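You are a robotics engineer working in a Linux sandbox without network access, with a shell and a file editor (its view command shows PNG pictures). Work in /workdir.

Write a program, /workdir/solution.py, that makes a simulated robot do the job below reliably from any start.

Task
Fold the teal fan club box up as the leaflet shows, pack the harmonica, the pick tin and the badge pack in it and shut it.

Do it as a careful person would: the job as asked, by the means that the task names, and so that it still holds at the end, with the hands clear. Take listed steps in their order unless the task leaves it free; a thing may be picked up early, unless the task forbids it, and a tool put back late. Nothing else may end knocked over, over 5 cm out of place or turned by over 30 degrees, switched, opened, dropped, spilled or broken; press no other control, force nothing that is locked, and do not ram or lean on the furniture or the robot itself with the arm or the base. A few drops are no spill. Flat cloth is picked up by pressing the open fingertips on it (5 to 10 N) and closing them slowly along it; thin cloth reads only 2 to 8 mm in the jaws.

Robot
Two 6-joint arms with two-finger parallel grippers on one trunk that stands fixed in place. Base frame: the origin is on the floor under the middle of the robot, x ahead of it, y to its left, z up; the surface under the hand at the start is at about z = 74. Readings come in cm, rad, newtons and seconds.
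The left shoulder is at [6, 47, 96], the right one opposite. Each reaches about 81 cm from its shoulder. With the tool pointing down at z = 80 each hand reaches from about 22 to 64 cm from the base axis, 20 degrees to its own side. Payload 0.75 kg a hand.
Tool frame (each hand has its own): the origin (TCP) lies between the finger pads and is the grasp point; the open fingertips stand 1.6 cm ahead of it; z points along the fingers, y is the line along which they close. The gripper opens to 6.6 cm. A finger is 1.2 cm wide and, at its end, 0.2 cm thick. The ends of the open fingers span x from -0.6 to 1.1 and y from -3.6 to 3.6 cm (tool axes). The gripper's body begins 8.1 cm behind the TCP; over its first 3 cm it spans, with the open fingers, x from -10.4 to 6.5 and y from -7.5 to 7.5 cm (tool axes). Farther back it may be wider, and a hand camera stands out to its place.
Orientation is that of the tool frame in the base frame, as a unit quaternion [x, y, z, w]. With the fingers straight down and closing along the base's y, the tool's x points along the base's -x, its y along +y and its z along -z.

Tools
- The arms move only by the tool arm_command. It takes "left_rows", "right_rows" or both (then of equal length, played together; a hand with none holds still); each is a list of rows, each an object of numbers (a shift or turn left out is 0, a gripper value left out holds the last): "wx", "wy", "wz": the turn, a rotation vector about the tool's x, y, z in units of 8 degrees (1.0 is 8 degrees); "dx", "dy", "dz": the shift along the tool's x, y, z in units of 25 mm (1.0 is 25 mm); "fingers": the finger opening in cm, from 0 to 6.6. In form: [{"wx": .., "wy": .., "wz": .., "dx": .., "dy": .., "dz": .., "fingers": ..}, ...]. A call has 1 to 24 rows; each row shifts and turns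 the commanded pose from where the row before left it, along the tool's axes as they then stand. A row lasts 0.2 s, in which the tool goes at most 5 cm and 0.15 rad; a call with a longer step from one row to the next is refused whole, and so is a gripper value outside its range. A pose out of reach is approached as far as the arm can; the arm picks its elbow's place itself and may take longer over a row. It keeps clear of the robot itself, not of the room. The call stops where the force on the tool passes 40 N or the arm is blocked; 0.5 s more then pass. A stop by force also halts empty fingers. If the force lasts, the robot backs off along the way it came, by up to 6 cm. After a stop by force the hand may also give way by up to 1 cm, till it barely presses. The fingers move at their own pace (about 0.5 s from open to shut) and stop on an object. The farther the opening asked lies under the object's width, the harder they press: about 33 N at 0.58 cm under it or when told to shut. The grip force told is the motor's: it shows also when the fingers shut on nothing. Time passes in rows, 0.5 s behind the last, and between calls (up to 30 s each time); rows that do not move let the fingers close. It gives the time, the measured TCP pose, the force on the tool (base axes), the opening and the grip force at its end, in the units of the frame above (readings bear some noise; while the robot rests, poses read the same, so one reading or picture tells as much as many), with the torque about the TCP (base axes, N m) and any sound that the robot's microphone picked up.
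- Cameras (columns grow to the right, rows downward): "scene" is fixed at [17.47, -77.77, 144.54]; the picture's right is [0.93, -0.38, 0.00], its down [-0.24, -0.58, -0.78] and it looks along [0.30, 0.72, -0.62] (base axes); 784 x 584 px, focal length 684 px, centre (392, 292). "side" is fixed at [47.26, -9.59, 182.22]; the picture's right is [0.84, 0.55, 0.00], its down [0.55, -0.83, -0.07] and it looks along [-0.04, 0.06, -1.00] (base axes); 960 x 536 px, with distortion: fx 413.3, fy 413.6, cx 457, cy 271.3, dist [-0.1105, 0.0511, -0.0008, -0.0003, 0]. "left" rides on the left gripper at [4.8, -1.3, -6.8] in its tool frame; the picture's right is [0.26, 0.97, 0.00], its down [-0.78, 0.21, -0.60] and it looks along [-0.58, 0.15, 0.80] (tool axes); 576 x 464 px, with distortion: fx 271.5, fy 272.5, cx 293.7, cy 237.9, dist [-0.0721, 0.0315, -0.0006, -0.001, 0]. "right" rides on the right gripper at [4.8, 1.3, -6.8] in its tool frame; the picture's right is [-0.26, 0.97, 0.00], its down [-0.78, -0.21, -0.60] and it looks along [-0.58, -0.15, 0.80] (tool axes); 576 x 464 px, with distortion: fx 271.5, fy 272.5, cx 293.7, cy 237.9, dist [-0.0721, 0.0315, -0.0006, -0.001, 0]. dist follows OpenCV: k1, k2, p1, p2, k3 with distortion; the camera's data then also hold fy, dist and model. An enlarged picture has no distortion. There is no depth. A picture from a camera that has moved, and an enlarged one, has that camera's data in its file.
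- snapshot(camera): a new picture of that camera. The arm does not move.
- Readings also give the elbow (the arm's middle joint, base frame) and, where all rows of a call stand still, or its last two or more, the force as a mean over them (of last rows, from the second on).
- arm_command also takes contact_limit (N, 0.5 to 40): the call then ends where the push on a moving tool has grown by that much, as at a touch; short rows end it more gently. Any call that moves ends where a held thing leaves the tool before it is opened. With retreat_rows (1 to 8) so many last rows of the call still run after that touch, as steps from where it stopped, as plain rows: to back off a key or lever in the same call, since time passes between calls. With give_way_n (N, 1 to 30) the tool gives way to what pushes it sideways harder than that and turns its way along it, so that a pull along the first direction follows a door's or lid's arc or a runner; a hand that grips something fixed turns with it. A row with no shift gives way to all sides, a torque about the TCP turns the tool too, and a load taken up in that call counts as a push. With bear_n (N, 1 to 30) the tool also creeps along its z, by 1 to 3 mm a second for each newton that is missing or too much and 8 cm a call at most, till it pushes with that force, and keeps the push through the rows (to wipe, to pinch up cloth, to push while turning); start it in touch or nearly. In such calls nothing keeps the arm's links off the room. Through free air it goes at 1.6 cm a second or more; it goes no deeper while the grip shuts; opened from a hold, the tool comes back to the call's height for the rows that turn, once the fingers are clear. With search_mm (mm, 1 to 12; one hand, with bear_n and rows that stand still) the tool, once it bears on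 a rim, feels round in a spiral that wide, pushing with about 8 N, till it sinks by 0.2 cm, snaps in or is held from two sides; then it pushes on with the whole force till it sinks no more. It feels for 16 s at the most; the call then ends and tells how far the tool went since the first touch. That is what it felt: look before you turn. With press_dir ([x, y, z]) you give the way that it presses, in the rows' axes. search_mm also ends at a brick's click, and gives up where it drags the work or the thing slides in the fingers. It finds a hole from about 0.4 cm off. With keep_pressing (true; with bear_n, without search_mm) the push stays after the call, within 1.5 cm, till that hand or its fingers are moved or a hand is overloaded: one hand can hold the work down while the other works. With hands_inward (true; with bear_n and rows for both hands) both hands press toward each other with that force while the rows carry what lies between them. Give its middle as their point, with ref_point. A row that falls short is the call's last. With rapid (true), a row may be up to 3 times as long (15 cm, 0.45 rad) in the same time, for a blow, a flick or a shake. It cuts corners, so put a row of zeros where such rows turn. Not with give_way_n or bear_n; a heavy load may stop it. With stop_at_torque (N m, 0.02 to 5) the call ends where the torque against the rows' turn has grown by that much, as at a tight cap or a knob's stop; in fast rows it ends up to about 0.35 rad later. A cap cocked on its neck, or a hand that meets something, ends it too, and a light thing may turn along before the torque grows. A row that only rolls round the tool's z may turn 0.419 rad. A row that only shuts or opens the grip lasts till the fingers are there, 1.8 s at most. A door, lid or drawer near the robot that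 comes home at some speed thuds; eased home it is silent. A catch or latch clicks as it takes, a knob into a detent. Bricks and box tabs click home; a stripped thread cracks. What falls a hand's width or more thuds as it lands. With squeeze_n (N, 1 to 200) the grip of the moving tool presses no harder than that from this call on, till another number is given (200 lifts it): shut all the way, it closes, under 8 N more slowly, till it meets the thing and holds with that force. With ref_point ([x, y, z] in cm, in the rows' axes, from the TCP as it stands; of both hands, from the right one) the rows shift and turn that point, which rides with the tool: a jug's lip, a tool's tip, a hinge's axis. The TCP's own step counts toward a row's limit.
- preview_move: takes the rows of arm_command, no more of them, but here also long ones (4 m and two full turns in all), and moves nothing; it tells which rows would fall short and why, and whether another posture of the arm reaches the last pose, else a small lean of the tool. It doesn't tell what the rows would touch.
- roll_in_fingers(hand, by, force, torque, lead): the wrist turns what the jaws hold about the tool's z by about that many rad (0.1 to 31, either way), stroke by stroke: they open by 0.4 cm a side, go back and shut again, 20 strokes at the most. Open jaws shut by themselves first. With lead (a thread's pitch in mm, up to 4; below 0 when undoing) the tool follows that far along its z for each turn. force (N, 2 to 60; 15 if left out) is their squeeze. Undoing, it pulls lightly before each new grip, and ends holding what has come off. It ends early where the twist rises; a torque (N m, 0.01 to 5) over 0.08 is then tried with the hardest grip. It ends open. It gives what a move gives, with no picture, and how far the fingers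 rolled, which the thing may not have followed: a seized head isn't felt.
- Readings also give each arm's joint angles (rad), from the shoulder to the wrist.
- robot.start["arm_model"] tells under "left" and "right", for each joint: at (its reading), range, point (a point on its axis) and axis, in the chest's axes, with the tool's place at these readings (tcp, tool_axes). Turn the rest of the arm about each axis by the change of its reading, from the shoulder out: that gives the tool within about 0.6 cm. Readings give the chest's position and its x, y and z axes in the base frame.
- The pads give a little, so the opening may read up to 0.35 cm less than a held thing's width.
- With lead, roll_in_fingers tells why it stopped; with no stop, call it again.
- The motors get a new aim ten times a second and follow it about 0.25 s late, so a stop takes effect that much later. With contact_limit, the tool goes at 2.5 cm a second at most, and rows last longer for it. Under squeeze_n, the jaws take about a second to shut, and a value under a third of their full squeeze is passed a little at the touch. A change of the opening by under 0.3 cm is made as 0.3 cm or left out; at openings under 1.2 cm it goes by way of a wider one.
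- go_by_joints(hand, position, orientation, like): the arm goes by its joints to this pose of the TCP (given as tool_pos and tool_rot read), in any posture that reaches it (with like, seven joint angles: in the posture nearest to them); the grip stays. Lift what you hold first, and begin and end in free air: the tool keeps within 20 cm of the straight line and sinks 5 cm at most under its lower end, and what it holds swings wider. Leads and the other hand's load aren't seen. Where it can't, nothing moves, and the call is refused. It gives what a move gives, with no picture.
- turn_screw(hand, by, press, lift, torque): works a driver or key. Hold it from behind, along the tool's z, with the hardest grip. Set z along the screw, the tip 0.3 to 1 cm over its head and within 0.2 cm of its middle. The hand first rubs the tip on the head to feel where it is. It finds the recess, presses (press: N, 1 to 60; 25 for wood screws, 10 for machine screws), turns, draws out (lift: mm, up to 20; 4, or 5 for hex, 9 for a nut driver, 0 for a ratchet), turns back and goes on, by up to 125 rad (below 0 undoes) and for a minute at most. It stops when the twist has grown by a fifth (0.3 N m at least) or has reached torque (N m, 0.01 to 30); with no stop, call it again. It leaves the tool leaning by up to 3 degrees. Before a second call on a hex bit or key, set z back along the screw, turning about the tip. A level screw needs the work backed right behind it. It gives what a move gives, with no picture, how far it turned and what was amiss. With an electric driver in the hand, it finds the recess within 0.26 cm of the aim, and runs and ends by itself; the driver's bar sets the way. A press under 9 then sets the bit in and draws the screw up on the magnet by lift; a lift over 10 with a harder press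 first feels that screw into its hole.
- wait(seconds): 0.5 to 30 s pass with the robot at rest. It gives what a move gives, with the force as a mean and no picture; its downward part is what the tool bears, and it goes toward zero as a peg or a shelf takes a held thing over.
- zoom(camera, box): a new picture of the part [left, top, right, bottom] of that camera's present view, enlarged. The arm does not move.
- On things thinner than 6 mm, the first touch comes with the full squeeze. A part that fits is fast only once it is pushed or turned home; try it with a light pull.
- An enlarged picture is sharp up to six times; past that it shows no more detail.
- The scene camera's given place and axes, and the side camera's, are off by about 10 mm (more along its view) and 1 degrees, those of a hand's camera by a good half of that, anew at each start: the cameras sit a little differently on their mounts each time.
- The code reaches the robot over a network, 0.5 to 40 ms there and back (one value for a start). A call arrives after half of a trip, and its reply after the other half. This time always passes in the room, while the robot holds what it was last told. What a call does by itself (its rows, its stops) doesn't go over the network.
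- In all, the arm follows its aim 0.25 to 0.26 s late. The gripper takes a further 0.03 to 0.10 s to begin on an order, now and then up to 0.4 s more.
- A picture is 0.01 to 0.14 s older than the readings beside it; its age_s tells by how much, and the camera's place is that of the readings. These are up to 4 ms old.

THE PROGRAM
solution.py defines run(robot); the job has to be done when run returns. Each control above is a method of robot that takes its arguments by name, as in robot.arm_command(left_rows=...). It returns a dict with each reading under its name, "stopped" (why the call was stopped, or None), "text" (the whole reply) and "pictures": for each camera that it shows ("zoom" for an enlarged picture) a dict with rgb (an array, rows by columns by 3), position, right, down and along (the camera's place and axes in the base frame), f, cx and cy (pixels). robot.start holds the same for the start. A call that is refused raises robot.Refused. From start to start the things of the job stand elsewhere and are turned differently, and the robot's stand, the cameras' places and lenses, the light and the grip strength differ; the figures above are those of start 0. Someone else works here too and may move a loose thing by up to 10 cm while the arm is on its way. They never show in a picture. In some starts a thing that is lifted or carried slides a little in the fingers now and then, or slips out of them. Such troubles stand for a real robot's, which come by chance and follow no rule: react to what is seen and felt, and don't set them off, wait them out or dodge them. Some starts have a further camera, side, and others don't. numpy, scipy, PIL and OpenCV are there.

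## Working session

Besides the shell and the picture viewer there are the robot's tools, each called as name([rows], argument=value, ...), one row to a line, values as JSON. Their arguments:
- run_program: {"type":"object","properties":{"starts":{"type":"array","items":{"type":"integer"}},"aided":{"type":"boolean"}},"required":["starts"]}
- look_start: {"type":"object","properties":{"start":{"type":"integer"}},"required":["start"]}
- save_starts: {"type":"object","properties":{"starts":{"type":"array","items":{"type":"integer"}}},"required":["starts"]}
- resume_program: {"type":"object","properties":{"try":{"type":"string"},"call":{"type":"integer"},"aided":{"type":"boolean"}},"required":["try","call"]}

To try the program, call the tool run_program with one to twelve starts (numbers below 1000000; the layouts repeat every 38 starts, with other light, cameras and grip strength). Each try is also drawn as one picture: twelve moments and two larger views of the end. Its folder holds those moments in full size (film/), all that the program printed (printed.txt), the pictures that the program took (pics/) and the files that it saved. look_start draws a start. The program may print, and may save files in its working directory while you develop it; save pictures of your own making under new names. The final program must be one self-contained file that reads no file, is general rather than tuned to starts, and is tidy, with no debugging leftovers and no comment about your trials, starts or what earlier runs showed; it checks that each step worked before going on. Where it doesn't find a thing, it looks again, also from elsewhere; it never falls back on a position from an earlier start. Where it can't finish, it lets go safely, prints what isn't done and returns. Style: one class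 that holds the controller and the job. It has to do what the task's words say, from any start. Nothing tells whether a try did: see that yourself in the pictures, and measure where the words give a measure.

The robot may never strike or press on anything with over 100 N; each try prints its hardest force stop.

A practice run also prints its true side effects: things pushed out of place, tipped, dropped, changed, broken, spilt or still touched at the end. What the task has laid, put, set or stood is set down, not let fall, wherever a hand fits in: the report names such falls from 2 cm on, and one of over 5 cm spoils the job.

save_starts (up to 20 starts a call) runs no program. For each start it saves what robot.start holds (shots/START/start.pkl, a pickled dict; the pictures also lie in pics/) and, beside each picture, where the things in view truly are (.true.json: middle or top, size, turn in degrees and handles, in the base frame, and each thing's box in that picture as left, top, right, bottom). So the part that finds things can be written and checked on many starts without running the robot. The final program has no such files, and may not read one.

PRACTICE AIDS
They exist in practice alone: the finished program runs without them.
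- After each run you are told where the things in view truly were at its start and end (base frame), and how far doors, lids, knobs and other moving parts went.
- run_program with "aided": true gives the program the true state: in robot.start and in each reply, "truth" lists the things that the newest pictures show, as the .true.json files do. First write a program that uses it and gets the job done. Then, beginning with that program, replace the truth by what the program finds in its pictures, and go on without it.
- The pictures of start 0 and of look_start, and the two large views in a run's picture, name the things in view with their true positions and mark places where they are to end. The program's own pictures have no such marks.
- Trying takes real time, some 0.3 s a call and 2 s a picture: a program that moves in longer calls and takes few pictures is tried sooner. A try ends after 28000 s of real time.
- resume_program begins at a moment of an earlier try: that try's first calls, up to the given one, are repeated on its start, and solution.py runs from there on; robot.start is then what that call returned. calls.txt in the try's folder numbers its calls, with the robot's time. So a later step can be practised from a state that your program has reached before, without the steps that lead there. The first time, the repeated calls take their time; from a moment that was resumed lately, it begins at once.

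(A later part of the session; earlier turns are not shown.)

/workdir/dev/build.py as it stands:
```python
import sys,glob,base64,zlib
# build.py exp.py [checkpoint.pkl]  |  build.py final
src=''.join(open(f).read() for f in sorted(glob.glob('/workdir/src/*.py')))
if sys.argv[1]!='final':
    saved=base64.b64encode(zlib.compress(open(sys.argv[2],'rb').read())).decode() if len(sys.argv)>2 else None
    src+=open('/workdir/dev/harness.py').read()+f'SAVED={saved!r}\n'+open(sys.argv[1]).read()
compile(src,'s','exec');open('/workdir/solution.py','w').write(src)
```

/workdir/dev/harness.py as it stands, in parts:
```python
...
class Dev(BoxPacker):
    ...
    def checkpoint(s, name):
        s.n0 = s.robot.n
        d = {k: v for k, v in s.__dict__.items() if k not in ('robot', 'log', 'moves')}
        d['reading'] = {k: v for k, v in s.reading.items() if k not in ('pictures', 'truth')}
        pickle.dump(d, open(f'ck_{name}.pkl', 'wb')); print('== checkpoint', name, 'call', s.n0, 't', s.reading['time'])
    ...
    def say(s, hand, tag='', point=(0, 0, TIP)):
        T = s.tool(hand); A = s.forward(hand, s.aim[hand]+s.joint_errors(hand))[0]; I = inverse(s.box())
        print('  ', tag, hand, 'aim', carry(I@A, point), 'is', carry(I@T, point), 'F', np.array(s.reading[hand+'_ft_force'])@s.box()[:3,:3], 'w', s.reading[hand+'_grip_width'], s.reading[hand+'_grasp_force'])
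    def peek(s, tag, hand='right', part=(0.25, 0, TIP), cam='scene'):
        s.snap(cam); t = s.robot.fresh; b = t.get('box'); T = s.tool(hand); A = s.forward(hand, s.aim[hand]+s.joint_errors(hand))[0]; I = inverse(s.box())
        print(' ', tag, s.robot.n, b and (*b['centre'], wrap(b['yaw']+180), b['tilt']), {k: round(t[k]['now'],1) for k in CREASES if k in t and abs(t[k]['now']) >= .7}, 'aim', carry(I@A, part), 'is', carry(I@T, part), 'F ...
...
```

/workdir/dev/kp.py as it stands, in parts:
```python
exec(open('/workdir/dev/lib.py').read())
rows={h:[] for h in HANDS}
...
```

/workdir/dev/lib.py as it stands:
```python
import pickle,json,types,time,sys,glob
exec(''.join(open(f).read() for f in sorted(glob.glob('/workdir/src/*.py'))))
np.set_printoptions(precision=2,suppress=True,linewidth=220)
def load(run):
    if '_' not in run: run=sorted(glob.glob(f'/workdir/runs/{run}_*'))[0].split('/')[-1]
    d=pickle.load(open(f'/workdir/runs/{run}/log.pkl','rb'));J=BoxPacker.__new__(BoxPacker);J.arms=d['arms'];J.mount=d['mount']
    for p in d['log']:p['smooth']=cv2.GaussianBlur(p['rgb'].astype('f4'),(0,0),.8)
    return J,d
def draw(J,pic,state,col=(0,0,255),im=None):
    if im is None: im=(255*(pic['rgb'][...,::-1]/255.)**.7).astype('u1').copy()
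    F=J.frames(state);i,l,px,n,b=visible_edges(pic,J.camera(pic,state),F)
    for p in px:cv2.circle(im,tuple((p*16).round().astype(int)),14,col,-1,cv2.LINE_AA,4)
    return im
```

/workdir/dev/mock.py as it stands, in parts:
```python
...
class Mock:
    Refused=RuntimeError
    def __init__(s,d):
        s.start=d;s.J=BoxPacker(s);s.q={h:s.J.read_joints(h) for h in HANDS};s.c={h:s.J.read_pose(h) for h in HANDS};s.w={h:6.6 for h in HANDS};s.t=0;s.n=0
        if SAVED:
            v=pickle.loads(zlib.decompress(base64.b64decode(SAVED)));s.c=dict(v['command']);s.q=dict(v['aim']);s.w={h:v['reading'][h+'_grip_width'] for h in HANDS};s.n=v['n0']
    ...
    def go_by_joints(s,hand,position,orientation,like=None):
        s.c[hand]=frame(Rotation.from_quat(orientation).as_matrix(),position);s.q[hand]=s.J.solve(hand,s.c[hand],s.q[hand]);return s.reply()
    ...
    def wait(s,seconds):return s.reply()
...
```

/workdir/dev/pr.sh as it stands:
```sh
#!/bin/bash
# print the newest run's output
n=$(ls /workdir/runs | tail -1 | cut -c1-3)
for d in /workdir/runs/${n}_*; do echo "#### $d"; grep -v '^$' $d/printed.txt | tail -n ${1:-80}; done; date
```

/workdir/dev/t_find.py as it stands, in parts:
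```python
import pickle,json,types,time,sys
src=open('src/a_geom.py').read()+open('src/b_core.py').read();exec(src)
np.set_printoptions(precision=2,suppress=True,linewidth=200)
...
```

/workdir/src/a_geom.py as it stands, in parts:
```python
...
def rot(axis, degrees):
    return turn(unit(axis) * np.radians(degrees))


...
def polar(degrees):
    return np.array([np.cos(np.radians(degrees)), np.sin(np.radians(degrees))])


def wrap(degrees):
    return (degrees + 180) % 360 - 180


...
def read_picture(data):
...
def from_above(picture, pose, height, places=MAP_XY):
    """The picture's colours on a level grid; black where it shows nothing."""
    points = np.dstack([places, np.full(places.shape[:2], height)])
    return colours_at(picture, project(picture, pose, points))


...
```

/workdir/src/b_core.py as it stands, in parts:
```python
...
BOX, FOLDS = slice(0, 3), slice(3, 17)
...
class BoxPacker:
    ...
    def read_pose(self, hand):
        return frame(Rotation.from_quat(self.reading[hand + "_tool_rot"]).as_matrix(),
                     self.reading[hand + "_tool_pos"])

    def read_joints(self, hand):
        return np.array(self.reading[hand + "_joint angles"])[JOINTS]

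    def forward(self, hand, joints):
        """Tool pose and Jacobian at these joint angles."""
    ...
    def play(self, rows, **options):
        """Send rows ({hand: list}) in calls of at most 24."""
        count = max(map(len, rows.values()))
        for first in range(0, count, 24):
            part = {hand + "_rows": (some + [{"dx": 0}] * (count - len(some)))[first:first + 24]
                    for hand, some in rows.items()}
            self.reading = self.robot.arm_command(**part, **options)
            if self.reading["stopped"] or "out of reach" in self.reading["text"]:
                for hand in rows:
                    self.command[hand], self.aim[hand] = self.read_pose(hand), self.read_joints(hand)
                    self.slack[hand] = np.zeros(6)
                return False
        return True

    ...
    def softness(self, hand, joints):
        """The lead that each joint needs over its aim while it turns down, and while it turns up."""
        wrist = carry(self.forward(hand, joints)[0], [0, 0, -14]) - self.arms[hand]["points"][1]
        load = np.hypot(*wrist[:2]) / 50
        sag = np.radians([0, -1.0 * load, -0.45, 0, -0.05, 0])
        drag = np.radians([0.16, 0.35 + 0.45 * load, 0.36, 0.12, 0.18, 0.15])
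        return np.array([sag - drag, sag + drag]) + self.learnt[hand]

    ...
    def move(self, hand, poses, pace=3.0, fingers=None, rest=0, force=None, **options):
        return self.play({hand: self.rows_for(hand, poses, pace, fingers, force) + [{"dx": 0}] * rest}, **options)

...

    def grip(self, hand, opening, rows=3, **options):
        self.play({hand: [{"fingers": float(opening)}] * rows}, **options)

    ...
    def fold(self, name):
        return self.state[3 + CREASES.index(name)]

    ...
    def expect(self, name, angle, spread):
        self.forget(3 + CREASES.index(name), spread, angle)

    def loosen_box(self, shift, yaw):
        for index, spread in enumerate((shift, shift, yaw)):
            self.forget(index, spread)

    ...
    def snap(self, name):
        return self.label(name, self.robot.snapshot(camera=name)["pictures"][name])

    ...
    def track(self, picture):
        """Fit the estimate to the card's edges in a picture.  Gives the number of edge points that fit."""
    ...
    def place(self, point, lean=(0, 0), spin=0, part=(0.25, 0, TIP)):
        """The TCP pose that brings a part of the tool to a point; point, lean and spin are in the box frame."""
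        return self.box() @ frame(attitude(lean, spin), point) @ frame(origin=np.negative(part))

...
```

```bash
cd /workdir && dev/pr.sh
```

```text
#### /workdir/runs/016_start2
105 [ 40.57 -10.32  -5.74] 19.09389174680535
  press 97 (40.1, -10.5, 74.1, -6.0, 0) {'near': 19.9} aim [-7.63 -0.    0.17] is [-7.68 -0.35  0.17] F [-3. -4. 22.] w 6.55 0.0
  close 99 (40.1, -10.4, 74.1, -6.0, 0) {'near': 19.9} aim [-7.7  -0.    0.17] is [-7.76 -0.3   0.17] F [ -7. -10.  20.] w 5.14 0.0
  more 101 (40.1, -10.4, 74.1, -6.0, 0) {'near': 20.2} aim [-7.45 -0.    0.17] is [-7.73 -0.24  0.16] F [ -7. -10.  20.] w 4.85 7.2
  roll15 103 (40.1, -10.3, 74.1, -6.0, 0) {'near': 36.0} aim [-7.69 -0.    0.22] is [-7.81 -0.19  0.2 ] F [-6. -9. 19.] w 4.66 8.8
  roll30 105 (40.1, -10.3, 74.1, -6.0, 0) {'near': 51.2} aim [-7.73 -0.    0.28] is [-7.84 -0.17  0.24] F [-6. -8. 16.] w 4.55 5.3
  roll45 107 (40.1, -10.3, 74.1, -6.0, 0) {'near': 66.0} aim [-7.77 -0.    0.37] is [-7.96 -0.13  0.34] F [-7. -9. 18.] w 4.37 5.1
  back 109 (40.1, -10.3, 74.1, -6.0, 0) {'near': 41.1} aim [-7.83 -0.    0.28] is [-8.11 -0.16  0.29] F [3. 5. 6.] w 4.37 3.9
  rest 111 (40.5, -10.3, 74.1, -6.0, 0) {'near': 31.4} aim [-7.59  0.    0.2 ] is [-7.56 -0.06  0.17] F [3. 6. 6.] w 6.07 0.0
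  close 113 (40.3, -10.3, 74.1, -6.0, 0) {'near': 31.4} aim [-7.84 -0.    0.17] is [-7.76 -0.07  0.17] F [-6. -8. 19.] w 4.44 0.1
  more 115 (40.3, -10.3, 74.1, -6.0, 0) {'near': 34.5} aim [-7.52 -0.    0.17] is [-7.76 -0.07  0.18] F [ -7. -10.  19.] w 4.0 4.5
  more 117 (40.3, -10.3, 74.1, -6.0, 0) {'near': 42.8} aim [-7.54 -0.    0.17] is [-7.8  -0.05  0.17] F [-4. -5. 19.] w 3.51 3.5
  more 119 (40.3, -10.2, 74.1, -6.0, 0) {'near': 49.0} aim [-7.52 -0.    0.17] is [-7.79 -0.06  0.17] F [-6. -9. 19.] w 3.07 3.3
   STOPPED call 120 stopped in row 2 (right hand): the held thing left the tool; the commanded pose is now the measured one
  more 121 (40.3, -10.2, 74.1, -6.0, 0) {'near': 57.7} aim [-7.78 -0.12  0.19] is [-7.8  -0.04  0.16] F [-1. -2.  2.] w 2.41 3.1
  more 123 (40.2, -10.2, 74.1, -6.0, 0) {'near': 65.0} aim [-7.58  0.    0.17] is [-7.84 -0.03  0.19] F [-5. -7.  8.] w 1.85 4.2
  more 125 (40.2, -10.2, 74.1, -6.0, 0) {'near': 71.2} aim [-7.54 -0.    0.17] is [-7.8  -0.03  0.18] F [-5. -6.  6.] w 1.37 3.7
   STOPPED call 126 stopped in row 2 (right hand): the held thing left the tool; the commanded pose is now the measured one
  more 127 (40.2, -10.2, 74.1, -6.0, 0) {'near': 77.7} aim [-7.82 -0.09  0.15] is [-7.81 -0.07  0.19] F [-1. -0.  0.] w 0.85 3.8
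   STOPPED call 128 stopped in row 3 (right hand): the held thing left the tool; the commanded pose is now the measured one
  more 129 (40.2, -10.1, 74.1, -6.0, 0) {'near': 83.1} aim [-7.83  0.07  0.15] is [-7.82  0.08  0.17] F [ 0. -1.  0.] w 0.37 3.5
  roll15 131 (40.2, -10.1, 74.1, -6.0, 0) {'near': 98.4} aim [-7.65 -0.    0.21] is [-7.82  0.07  0.18] F [-6. -7.  6.] w 0.26 13.1
  roll30 133 (40.3, -10.0, 74.1, -6.0, 0) {'near': 112.5} aim [-7.65 -0.    0.23] is [-7.71  0.12  0.21] F [-7. -6.  6.] w 0.26 12.1
  back 135 (40.2, -10.1, 74.1, -5.0, 0) {'near': 92.9} aim [-7.67  0.    0.21] is [-7.78 -0.05  0.22] F [4. 7. 0.] w 0.22 11.6
  rest 137 (40.4, -10.2, 74.1, -5.0, 0) {'near': 70.7} aim [-7.59  0.    0.2 ] is [-7.45 -0.18  0.17] F [ 5.  8. -0.] w 1.59 1.3
  close 139 (40.4, -10.2, 74.1, -5.0, 0) {'near': 64.8} aim [-7.73 -0.    0.17] is [-7.55 -0.24  0.18] F [5. 7. 0.] w 2.04 1.5
  more 141 (40.2, -10.2, 74.1, -6.0, 0) {'near': 70.9} aim [-7.62 -0.    0.17] is [-7.8  -0.16  0.18] F [-6. -8. 10.] w 1.41 0.1
  more 143 (40.3, -10.1, 74.1, -6.0, 0) {'near': 77.7} aim [-7.58 -0.    0.17] is [-7.71 -0.04  0.18] F [-6. -8. 10.] w 0.85 0.2
   STOPPED call 144 stopped in row 2 (right hand): the held thing left the tool; the commanded pose is now the measured one
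  more 145 (40.3, -10.0, 74.1, -6.0, 0) {'near': 83.2} aim [-7.8  -0.01  0.17] is [-7.76  0.03  0.19] F [-2. -1.  2.] w 0.33 2.5
  roll15 147 (40.2, -10.0, 74.1, -6.0, 0) {'near': 98.6} aim [-7.63 -0.    0.21] is [-7.83  0.02  0.18] F [-6. -7.  8.] w 0.26 13.2
  roll30 149 (40.3, -10.0, 74.1, -6.0, 0) {'near': 112.6} aim [-7.63 -0.    0.22] is [-7.7  0.1  0.2] F [-7. -7.  8.] w 0.26 12.7
  back 151 (40.2, -10.1, 74.1, -5.0, 0) {'near': 93.3} aim [-7.65  0.    0.2 ] is [-7.79 -0.09  0.24] F [3. 6. 1.] w 0.22 12.0
  rest 153 (40.4, -10.1, 74.1, -5.0, 0) {'near': 70.1} aim [-7.59  0.    0.2 ] is [-7.62 -0.27  0.19] F [ 4.  6. -0.] w 1.55 0.2
  close 155 (40.3, -10.1, 74.1, -6.0, 0) {'near': 63.9} aim [-7.78 -0.    0.17] is [-7.71 -0.13  0.18] F [4. 7. 0.] w 2.0 0.8
  more 157 (40.1, -10.1, 74.1, -6.0, 0) {'near': 72.8} aim [-7.67 -0.    0.17] is [-7.89 -0.06  0.19] F [-6. -8.  8.] w 1.26 0.0
  more 159 (40.1, -10.0, 74.1, -6.0, 0) {'near': 81.3} aim [-7.66 -0.    0.17] is [-7.91 -0.02  0.18] F [-5. -6.  9.] w 0.55 0.0
  more 161 (40.1, -10.0, 74.1, -6.0, 0) {'near': 88.8} aim [-7.49 -0.    0.17] is [-7.95  0.02  0.17] F [-6. -8. 10.] w 0.22 10.3
  roll15 163 (40.2, -10.0, 74.1, -6.0, 0) {'near': 99.0} aim [-7.58 -0.    0.19] is [-7.82  0.09  0.2 ] F [-6. -6.  7.] w 0.26 12.5
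  roll30 165 (40.3, -9.9, 74.1, -6.0, 0) {'near': 112.9} aim [-7.58 -0.    0.19] is [-7.73  0.11  0.21] F [-7. -7.  8.] w 0.26 12.1
  back 167 (40.3, -10.0, 74.1, -6.0, 0) {'near': 93.3} aim [-7.6  0.   0.2] is [-7.76  0.03  0.24] F [4. 7. 1.] w 0.22 11.1
  rest 169 (40.4, -10.1, 74.1, -6.0, 0) {'near': 72.9} aim [-7.57  0.    0.2 ] is [-7.44 -0.1   0.18] F [4. 6. 0.] w 1.48 0.9
  away 171 (41.5, -10.0, 74.2, -7.0, 0) {'near': 61.7} aim [-7.62 -0.   10.  ] is [-7.44  0.34 10.81] F [ 0. -0. -4.] w 1.44 0.1
  later 173 (41.5, -10.0, 74.2, -7.0, 0) {'near': 61.7} aim [-7.62 -0.   10.  ] is [-7.38  0.49 11.19] F [ 1.  1. -3.] w 1.44 0.0
== checkpoint b call 173 t 182.0
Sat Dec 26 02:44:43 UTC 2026
```

```bash
cd /workdir && python3 - <<'E'
s=open('src/b_core.py').read()
s=s.replace('''                    self.command[hand], self.aim[hand] = self.read_pose(hand), self.read_joints(hand)
                    self.slack[hand] = np.zeros(6)
''','''                    self.aim[hand], self.slack[hand] = self.read_joints(hand), np.zeros(6)
                    self.command[hand] = self.forward(hand, self.aim[hand] + self.softness(hand, self.aim[hand]).mean(0))[0]
''')
s=s.replace('''    def grip(self''','''    def synchronise(self, hand):
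        """In free air, make the robot's commanded pose a known one."""
        self.aim[hand], self.slack[hand] = self.read_joints(hand), np.zeros(6)
        self.learnt[hand] = np.zeros((2, 6))
        pose = self.forward(hand, self.aim[hand] + self.softness(hand, self.aim[hand]).mean(0))[0]
        self.reading = self.robot.go_by_joints(hand=hand, position=pose[:3, 3].tolist(),
                                               orientation=Rotation.from_matrix(pose[:3, :3]).as_quat().tolist())
        self.command[hand] = pose

    def grip(self''')
open('src/b_core.py','w').write(s)
E
cat > dev/e5.py <<'E'
def experiment(j):
    j.synchronise('right');j.expect('near',62,3)
    j.move('right',[j.place((-7,-6,12),(0,10),-90)],rest=1,fingers=6.6);j.loosen_box(1,1);print(j.track(j.snap('right')),j.state[BOX],j.fold('near'))
    j.move('left',[j.place((0,9,12),(10,-30),0),j.place((0,6.5,1.5),(10,-30),0)])
    j.move('left',[j.place((0,6.5,.4),(10,-30),0)],pace=.5,force=np.array([0,0,-14.]));j.say('left')
    arc=lambda a,r=4.2,off=.4:j.place((-8.15-r*polar(a)[0]-off*polar(a)[1],-5.5,r*polar(a)[1]-off*polar(a)[0]),(0,12),-90)
    j.move('right',[j.place((-12.5,-5.5,9),(0,12),-90),arc(45)],fingers=0)
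    j.checkpoint('c')
    a=62
    for top,hold in((113,0),(113,30),(135,0),(150,0),(160,0),(170,0)):
        j.move('right',[arc(b) for b in range(int(a)-20,top,10)]+[arc(top)],pace=1,rest=1);j.peek(f'push{top}')
        if hold:j.reading=j.robot.wait(seconds=hold);j.peek('held')
        j.move('right',[arc(b) for b in range(top,int(top*.66-40),-10)],pace=1);j.peek('rest')
        a=j.robot.truth['near']['now']
    j.snap('right');j.snap('left')
    j.checkpoint('d')
E
python3 dev/build.py dev/e5.py runs/016_start2/ck_b.pkl; sed -i "s/^    def __init__(s,d):/    def __init__(s,d):\n        d['truth']=[dict(name=n,now=60) for n in CREASES]/" dev/mock.py; python3 dev/mock.py 2
```

```text
MOCK call 178 hands/stand/table [11.87 12.11  1.1 ]
MOCK call 179 hands/stand/table [6.96 3.79 1.1 ]
== checkpoint c call 179 t 7.400000000000001
MOCK call 180 hands/stand/table [6.94 3.43 1.1 ]
MOCK call 182 hands/stand/table [6.99 3.49 1.1 ]
MOCK call 184 hands/stand/table [6.93 3.26 1.1 ]
MOCK call 188 hands/stand/table [6.99 3.49 1.1 ]
MOCK call 190 hands/stand/table [6.54 3.26 1.1 ]
MOCK call 192 hands/stand/table [6.54 4.42 1.1 ]
MOCK call 194 hands/stand/table [5.97 3.26 1.1 ]
MOCK call 196 hands/stand/table [5.97 5.11 1.1 ]
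MOCK call 198 hands/stand/table [5.72 3.26 1.1 ]
MOCK call 200 hands/stand/table [5.72 6.07 1.1 ]
MOCK call 202 hands/stand/table [5.59 3.26 1.1 ]
MOCK call 204 hands/stand/table [5.59 6.71 1.1 ]
== checkpoint d call 207 t 40.0
ok 207 40
```

resume_program(try="016_start2", call=173, aided=true)

```text
start 2: the program ran to its end; ended at 261 s after 34 calls; force stops 0; side effects: w box is still touched; picture: runs/017_start2/film.png
truly, at the start (base frame, cm): teal fan club box middle [39.8, -9.8, 74.1], turned 174.0 degrees; harmonica middle [49.1, 19.6, 75.8], turned 95.0 degrees; teal fan club box inside top [39.8, -9.9, 74.3], turned 174.0 degrees; pick tin middle [41.1, 18.8, 75.8], turned 95.0 degrees; badge pack middle [31.6, 18.0, 75.9], turned 95.0 degrees; teal fan club box right side middle [29.2, -8.7, 74.1], turned to -0.0 degrees (shut 90.0, open 0.0); teal fan club box right front ear middle [30.3, 2.5, 74.1], turned to -0.0 degrees (shut 90.0, open 0.0); teal fan club box right back ear middle [28.1, -19.8, 74.1], turned to 0.0 degrees (shut 90.0, open 0.0); picking board middle [39.6, 18.7, 74.4], turned 95.0 degrees; teal fan club box front wall middle [40.9, 1.3, 74.1], turned to -0.0 degrees (shut 90.0, open 0.0); teal fan club box back wall middle [38.7, -20.9, 74.1], turned to -0.0 degrees (shut 90.0, open 0.0); teal fan club box wall top middle [41.2, 4.2, 74.1], turned to -0.0 degrees (shut 90.0, open 0.0); teal fan club box inner wall middle [41.5, 7.0, 74.1], turned to 0.0 degrees (shut 90.0, open 0.0); teal fan club box left side middle [50.4, -10.8, 74.1], turned to -0.0 degrees (shut 90.0, open 0.0); teal fan club box right lid wing middle [28.0, -30.9, 74.1], turned to 0.0 degrees (shut 90.0, open 0.0); teal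 fan club box left front ear middle [51.5, 0.4, 74.1], turned to -0.0 degrees (shut 90.0, open 0.0)
truly, at the end (base frame, cm): teal fan club box middle [40.2, -10.3, 74.2], turned 173.0 degrees; harmonica middle [49.1, 19.6, 75.8], turned 95.0 degrees; teal fan club box inside top [40.2, -10.4, 74.3], turned 173.0 degrees; pick tin middle [41.1, 18.8, 75.8], turned 95.0 degrees; badge pack middle [31.6, 18.0, 75.9], turned 95.0 degrees; teal fan club box front wall middle [41.6, 0.8, 74.2], turned to 0.2 degrees (shut 90.0, open 0.0); teal fan club box wall top middle [42.0, 3.6, 74.2], turned to 0.0 degrees (shut 90.0, open 0.0); teal fan club box right side middle [29.8, -8.9, 75.1], turned to 21.8 degrees (shut 90.0, open 0.0); teal fan club box right back ear middle [28.5, -20.0, 75.1], turned to 0.1 degrees (shut 90.0, open 0.0); teal fan club box inner wall middle [42.4, 6.4, 74.2], turned to 0.0 degrees (shut 90.0, open 0.0); teal fan club box left front ear middle [52.2, -0.4, 74.2], turned to 0.1 degrees (shut 90.0, open 0.0); teal fan club box back wall middle [38.8, -21.4, 74.2], turned to -0.0 degrees (shut 90.0, open 0.0); teal fan club box right front ear middle [31.3, 2.2, 75.1], turned to 0.0 degrees (shut 90.0, open 0.0); teal fan club box left side middle [50.8, -11.6, 74.2], turned to 0.4 degrees (shut 90.0, open 0.0); teal fan club box right lid wing middle [27.9, -31.0, 74.2], turned to 0.1 degrees (shut 90.0, open 0.0); teal fan club box lid middle [37.5, -31.9, 74.1], turned to 0.0 degrees (shut 90.0, open 0.0)
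truly, parts that move: teal fan club box right side turns from 90 (shut) to 0 (open) degrees: -0 at the start, -0 to 112.9 on the way, 21.8 at the end; teal fan club box right front ear turns from 90 (shut) to 0 (open) degrees: -0 at the start, -0 to -0 on the way, 0 at the end; teal fan club box right back ear turns from 90 (shut) to 0 (open) degrees: 0 at the start, 0 to 0.1 on the way, 0.1 at the end; teal fan club box front wall turns from 90 (shut) to 0 (open) degrees: -0 at the start, -0 to 0.3 on the way, 0.2 at the end; teal fan club box back wall turns from 90 (shut) to 0 (open) degrees: -0 at the start, -0 to 0.2 on the way, -0 at the end; teal fan club box wall top turns from 90 (shut) to 0 (open) degrees: -0 at the start, -0 to -0 on the way, 0 at the end; teal fan club box inner wall turns from 90 (shut) to 0 (open) degrees: 0 at the start, 0 to 0 on the way, 0 at the end; teal fan club box left side turns from 90 (shut) to 0 (open) degrees: -0 at the start, -0 to 0.5 on the way, 0.4 at the end
```

```bash
cd /workdir && dev/pr.sh
```

```text
#### /workdir/runs/017_start2
96 [41.87 -9.73 -6.76] 63.895926534265044
    left aim [0.25 6.51 0.44] is [0.07 6.5  0.43] F [-10.2   10.47  25.1 ] w 0.0 21.1
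== checkpoint c call 179 t 191.0
  push113 181 (41.6, -10.2, 74.1, -8.0, 0) {'near': 100.2} aim [-6.88 -5.5   4.02] is [-6.98 -5.52  4.24] F [-7. -8.  8.] w 0.3 11.9
  rest 183 (41.6, -10.2, 74.1, -8.0, 0) {'near': 38.4} aim [-11.49  -5.5    2.57] is [-11.42  -5.46   2.79] F [ 0. -2.  8.] w 0.7 13.7
   STOPPED call 184 stopped in row 4 (right hand): the held thing left the tool; the commanded pose is now the measured one
  push113 185 (41.7, -10.3, 74.1, -8.0, 0) {'near': 23.8} aim [-11.71  -5.55   2.04] is [-11.66  -5.54   2.08] F [ 2.  2. -0.] w 0.0 21.0
  held 187 (41.7, -10.3, 74.1, -8.0, 0) {'near': 24.0} aim [-11.71  -5.55   2.04] is [-11.67  -5.55   2.09] F [ 1. -0.  1.] w 0.0 21.0
  rest 189 (41.7, -10.3, 74.1, -8.0, 0) {'near': 30.6} aim [-11.49  -5.5    2.57] is [-11.29  -5.56   2.49] F [1. 1. 2.] w 0.0 21.0
  push135 191 (41.5, -10.3, 74.1, -8.0, 0) {'near': 26.7} aim [-5.46 -5.5   3.25] is [-5.53 -5.62  3.02] F [-4. -5.  2.] w 0.0 21.0
  rest 193 (41.5, -10.3, 74.1, -8.0, 0) {'near': 26.7} aim [-10.89  -5.5    3.21] is [-10.82  -5.41   3.23] F [2. 1. 3.] w 0.0 20.8
  push150 195 (41.1, -10.2, 74.2, -7.0, 0) {'near': 24.9} aim [-4.71 -5.5   2.45] is [-4.87 -5.64  2.16] F [-4. -4.  2.] w 0.0 21.1
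  rest 197 (41.1, -10.2, 74.2, -7.0, 0) {'near': 24.9} aim [-10.6   -5.5    3.44] is [-10.66  -5.6    3.28] F [ 3.  5. -2.] w 0.0 21.1
  push160 199 (40.7, -10.3, 74.1, -7.0, 0) {'near': 22.4} aim [-4.34 -5.5   1.81] is [-4.64 -5.54  1.57] F [-3. -4.  2.] w 0.0 21.0
  rest 201 (40.7, -10.3, 74.1, -7.0, 0) {'near': 22.4} aim [-9.96 -5.5   3.81] is [-9.93 -5.42  3.74] F [ 5.  6. -3.] w 0.0 21.3
  push170 203 (40.2, -10.3, 74.2, -7.0, 0) {'near': 21.8} aim [-4.08 -5.5   1.12] is [-4.24 -5.53  0.96] F [-3. -4.  1.] w 0.0 21.1
  rest 205 (40.2, -10.3, 74.2, -7.0, 0) {'near': 21.8} aim [-9.27 -5.5   4.07] is [-9.37 -5.47  3.89] F [ 5.  6. -2.] w 0.0 21.3
== checkpoint d call 207 t 260.5
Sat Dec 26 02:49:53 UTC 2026
```

```bash
cd /workdir && python3 - <<'E'
s=open('dev/e5.py').read()
s=s.replace("j.move('right',[j.place((-12.5,-5.5,9),(0,12),-90),arc(45)],fingers=0)","j.move('right',[j.place((-12.5,-5.5,9),(0,12),-90)],fingers=0,rest=2);j.move('right',[arc(42)])")
open('dev/e5.py','w').write(s)
E
python3 dev/build.py dev/e5.py runs/016_start2/ck_b.pkl
```

```text
(no output)
```

resume_program(try="016_start2", call=173, aided=true)

```text
start 2: the program ran to its end; ended at 254 s after 35 calls; force stops 0; side effects: w box is still touched; picture: runs/018_start2/film.png
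truly, at the start (base frame, cm): teal fan club box middle [39.8, -9.8, 74.1], turned 174.0 degrees; harmonica middle [49.1, 19.6, 75.8], turned 95.0 degrees; teal fan club box inside top [39.8, -9.9, 74.3], turned 174.0 degrees; pick tin middle [41.1, 18.8, 75.8], turned 95.0 degrees; badge pack middle [31.6, 18.0, 75.9], turned 95.0 degrees; teal fan club box right side middle [29.2, -8.7, 74.1], turned to -0.0 degrees (shut 90.0, open 0.0); teal fan club box right front ear middle [30.3, 2.5, 74.1], turned to -0.0 degrees (shut 90.0, open 0.0); teal fan club box right back ear middle [28.1, -19.8, 74.1], turned to 0.0 degrees (shut 90.0, open 0.0); picking board middle [39.6, 18.7, 74.4], turned 95.0 degrees; teal fan club box front wall middle [40.9, 1.3, 74.1], turned to -0.0 degrees (shut 90.0, open 0.0); teal fan club box back wall middle [38.7, -20.9, 74.1], turned to -0.0 degrees (shut 90.0, open 0.0); teal fan club box wall top middle [41.2, 4.2, 74.1], turned to -0.0 degrees (shut 90.0, open 0.0); teal fan club box inner wall middle [41.5, 7.0, 74.1], turned to 0.0 degrees (shut 90.0, open 0.0); teal fan club box left side middle [50.4, -10.8, 74.1], turned to -0.0 degrees (shut 90.0, open 0.0); teal fan club box right lid wing middle [28.0, -30.9, 74.1], turned to 0.0 degrees (shut 90.0, open 0.0); teal fan club box left front ear middle [51.5, 0.4, 74.1], turned to -0.0 degrees (shut 90.0, open 0.0)
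truly, at the end (base frame, cm): teal fan club box middle [42.4, -10.3, 74.1], turned 174.0 degrees; harmonica middle [49.1, 19.6, 75.8], turned 95.0 degrees; teal fan club box inside top [42.4, -10.5, 74.3], turned 174.0 degrees; pick tin middle [41.1, 18.8, 75.8], turned 95.0 degrees; badge pack middle [31.6, 18.0, 75.9], turned 95.0 degrees; teal fan club box front wall middle [43.6, 0.8, 74.2], turned to 0.1 degrees (shut 90.0, open 0.0); teal fan club box right side middle [33.8, -9.4, 76.6], turned to 79.3 degrees (shut 90.0, open 0.0); teal fan club box wall top middle [43.9, 3.6, 74.2], turned to 0.0 degrees (shut 90.0, open 0.0); teal fan club box right back ear middle [32.2, -20.4, 76.5], turned to -8.9 degrees (shut 90.0, open 0.0); teal fan club box right front ear middle [34.6, 1.8, 76.5], turned to -8.9 degrees (shut 90.0, open 0.0); teal fan club box inner wall middle [44.2, 6.4, 74.2], turned to 0.0 degrees (shut 90.0, open 0.0); teal fan club box left front ear middle [54.2, -0.3, 74.2], turned to 0.1 degrees (shut 90.0, open 0.0); teal fan club box back wall middle [41.2, -21.4, 74.2], turned to 0.1 degrees (shut 90.0, open 0.0); teal fan club box left side middle [53.0, -11.4, 74.2], turned to 0.4 degrees (shut 90.0, open 0.0); teal fan club box right lid wing middle [30.5, -31.3, 74.2], turned to 0.2 degrees (shut 90.0, open 0.0); teal fan club box lid middle [40.1, -32.0, 74.2], turned to -0.1 degrees (shut 90.0, open 0.0)
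truly, parts that move: teal fan club box right side turns from 90 (shut) to 0 (open) degrees: -0 at the start, -0 to 144.4 on the way, 79.3 at the end; teal fan club box right front ear turns from 90 (shut) to 0 (open) degrees: -0 at the start, -19.3 to -0 on the way, -8.9 at the end; teal fan club box right back ear turns from 90 (shut) to 0 (open) degrees: 0 at the start, -19.3 to 0.1 on the way, -8.9 at the end; teal fan club box front wall turns from 90 (shut) to 0 (open) degrees: -0 at the start, -0 to 0.3 on the way, 0.1 at the end; teal fan club box back wall turns from 90 (shut) to 0 (open) degrees: -0 at the start, -0 to 0.1 on the way, 0.1 at the end; teal fan club box wall top turns from 90 (shut) to 0 (open) degrees: -0 at the start, -0 to -0 on the way, 0 at the end; teal fan club box inner wall turns from 90 (shut) to 0 (open) degrees: 0 at the start, 0 to 0 on the way, 0 at the end; teal fan club box left side turns from 90 (shut) to 0 (open) degrees: -0 at the start, -0 to 0.5 on the way, 0.4 at the end
```

```bash
cd /workdir && dev/pr.sh
```

```text
#### /workdir/runs/018_start2
98 [41.86 -9.73 -6.77] 63.92453174517897
    left aim [0.25 6.51 0.44] is [0.15 6.48 0.43] F [-10.43  10.65  24.8 ] w 0.0 21.1
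== checkpoint c call 180 t 191.1
  push113 182 (42.3, -10.2, 74.1, -6.0, 0) {'near': 95.2} aim [-6.88 -5.5   4.02] is [-7.16 -5.24  4.13] F [-5. -4.  4.] w 0.0 2.0
  rest 184 (42.3, -10.2, 74.1, -6.0, 0) {'near': 61.5} aim [-11.49  -5.5    2.57] is [-11.37  -5.52   2.49] F [1. 1. 3.] w 0.0 1.4
  push113 186 (42.3, -10.2, 74.1, -6.0, 0) {'near': 95.9} aim [-6.88 -5.5   4.02] is [-7.08 -5.31  4.14] F [-6. -5.  5.] w 0.0 1.2
  held 188 (42.3, -10.3, 74.1, -6.0, 0) {'near': 97.6} aim [-6.88 -5.5   4.02] is [-6.89 -5.27  4.08] F [-2. -2.  4.] w 0.0 1.1
  rest 190 (42.3, -10.3, 74.1, -6.0, 0) {'near': 61.5} aim [-11.49  -5.5    2.57] is [-11.44  -5.49   2.52] F [1. 2. 3.] w 0.0 1.3
  push135 192 (42.4, -10.3, 74.1, -6.0, 0) {'near': 113.0} aim [-5.46 -5.5   3.25] is [-5.82 -5.13  3.25] F [-7. -4.  5.] w 0.0 1.5
  rest 194 (42.4, -10.3, 74.1, -6.0, 0) {'near': 63.2} aim [-10.89  -5.5    3.21] is [-10.93  -5.33   3.23] F [1. 2. 1.] w 0.0 1.3
  push150 196 (42.4, -10.3, 74.1, -6.0, 0) {'near': 128.9} aim [-4.71 -5.5   2.45] is [-5.14 -5.07  2.61] F [-6. -3.  6.] w 0.0 1.5
  rest 198 (42.4, -10.3, 74.1, -6.0, 0) {'near': 68.5} aim [-10.6   -5.5    3.44] is [-10.64  -5.47   3.23] F [ 3.  4. -2.] w 0.0 1.4
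  push160 200 (42.4, -10.3, 74.1, -6.0, 0) {'near': 139.4, 'near front ear': -8.9, 'near back ear': -8.9} aim [-4.34 -5.5   1.81] is [-4.69 -5.11  2.2 ] F [-7. -7. 13.] w 0.0 1.3
  rest 202 (42.4, -10.3, 74.1, -6.0, 0) {'near': 74.6} aim [-9.96 -5.5   3.81] is [-9.83 -5.37  3.85] F [ 4.  4. -3.] w 0.0 1.7
  push170 204 (42.4, -10.3, 74.1, -6.0, 0) {'near': 144.4, 'near front ear': -19.3, 'near back ear': -19.3} aim [-4.08 -5.5   1.12] is [-4.62 -5.13  1.88] F [-12. -14.  23.] w 0.0 1.1
  rest 206 (42.4, -10.3, 74.1, -6.0, 0) {'near': 79.3, 'near front ear': -8.9, 'near back ear': -8.9} aim [-9.27 -5.5   4.07] is [-9.24 -5.34  4.15] F [ 5.  5. -3.] w 0.0 1.5
== checkpoint d call 208 t 254.3
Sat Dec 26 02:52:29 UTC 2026
```

```bash
cd /workdir && cat > dev/layouts.py <<'E'
exec(open('/workdir/dev/lib.py').read())
S=5;ims=[]
for s in range(20):
    T={}
    for f in glob.glob(f'/workdir/shots/{s}/pics/*.true.json'):
        for t in json.load(open(f))['things']:T[t['name']]=t
    d=pickle.load(open(f'/workdir/shots/{s}/start.pkl','rb'))
    p=read_picture(d['pictures']['side'])
    xs=np.arange(85,5,-1/3);ys=np.arange(45,-60,-1/3)
    im=from_above(p,p['pose'],74,np.dstack(np.meshgrid(xs,ys,indexing='ij'))).astype('u1')[...,::-1].copy()
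    px=lambda q:(int((45-q[1])*3),int((85-q[0])*3))
    for h in(47,-47):cv2.circle(im,px((6,h)),58*3,(0,0,255),1)
    cv2.line(im,px((18.5,45)),px((18.5,-60)),(255,0,0),1);cv2.drawMarker(im,px((40,0)),(0,255,255),0,8)
    cv2.putText(im,str(s),(3,16),0,.6,(0,255,255),2);ims.append(im)
    b=T['teal fan club box'];B=T['picking board'];L=T.get('fan club box leaflet')
    C=np.array([[a*7,c*14] for a in(-1,1) for c in(-1,1)])@rot(Z,B['yaw'])[:2,:2].T+B['centre'][:2]
    print(s,b['centre'][:2],wrap(b['yaw']+180),'board',B['centre'][:2],B['yaw'],'low',C[np.argsort(C[:,1])[:2]].round().tolist(),L and (L['centre'][:2],L['yaw'],L['size']))
cv2.imwrite('/tmp/m.png',np.vstack([np.hstack(ims[i:i+5]) for i in range(0,20,5)]))
E
python3 dev/layouts.py
```

```text
0 [45.3, -9.6] 12.0 board [41.3, 22.7] -66.0 low [[31.0, 11.0], [57.0, 22.0]] None
1 [48.3, -11.3] 2.0 board [44.5, 25.0] -152.0 low [[45.0, 9.0], [57.0, 16.0]] None
2 [39.8, -9.8] -6.0 board [39.6, 18.7] 95.0 low [[26.0, 11.0], [54.0, 13.0]] None
3 [46.5, -24.8] 24.0 board [47.8, 12.0] -75.0 low [[36.0, 2.0], [63.0, 9.0]] None
4 [49.1, -17.7] 2.0 board [50.3, 22.1] -41.0 low [[46.0, 7.0], [36.0, 16.0]] None
5 [33.6, -16.9] -19.0 board [39.6, 19.5] 132.0 low [[34.0, 5.0], [25.0, 15.0]] NoneTraceback (most recent call last):
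  File "/workdir/dev/layouts.py", line 15, in <module>
    b=T['teal fan club box'];B=T['picking board'];L=T.get('fan club box leaflet')
                               ~^^^^^^^^^^^^^^^^^
KeyError: 'picking board'
```

View /tmp/m.png

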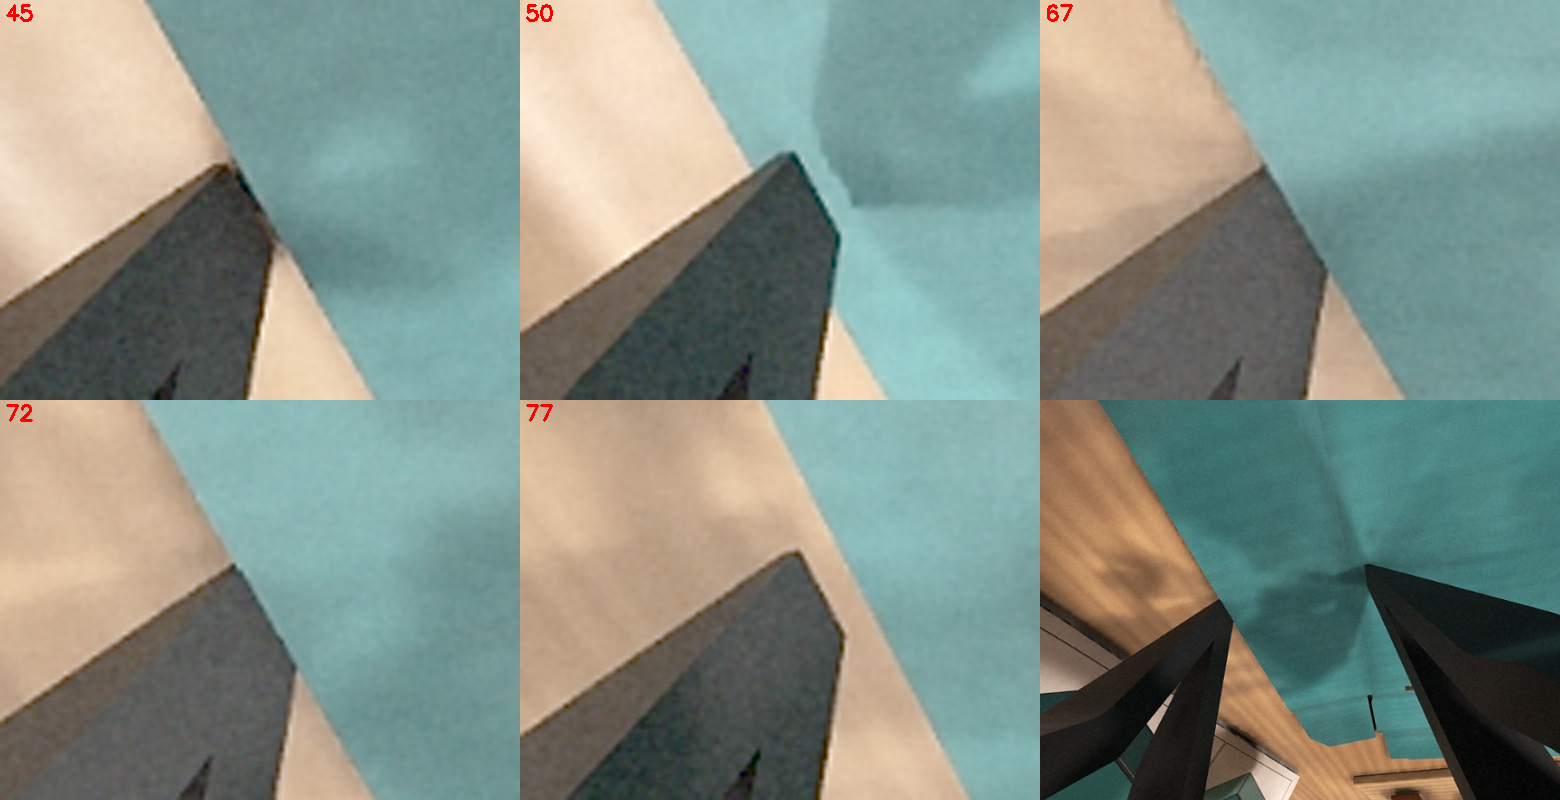

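```bash
cd /workdir && sed -i "s/B=T\['picking board'\]/B=T.get('picking board',dict(yaw=0,centre=[0,0]))/; /^    print(s,b/d" dev/layouts.py && python3 dev/layouts.py
```

```text
(no output)
```

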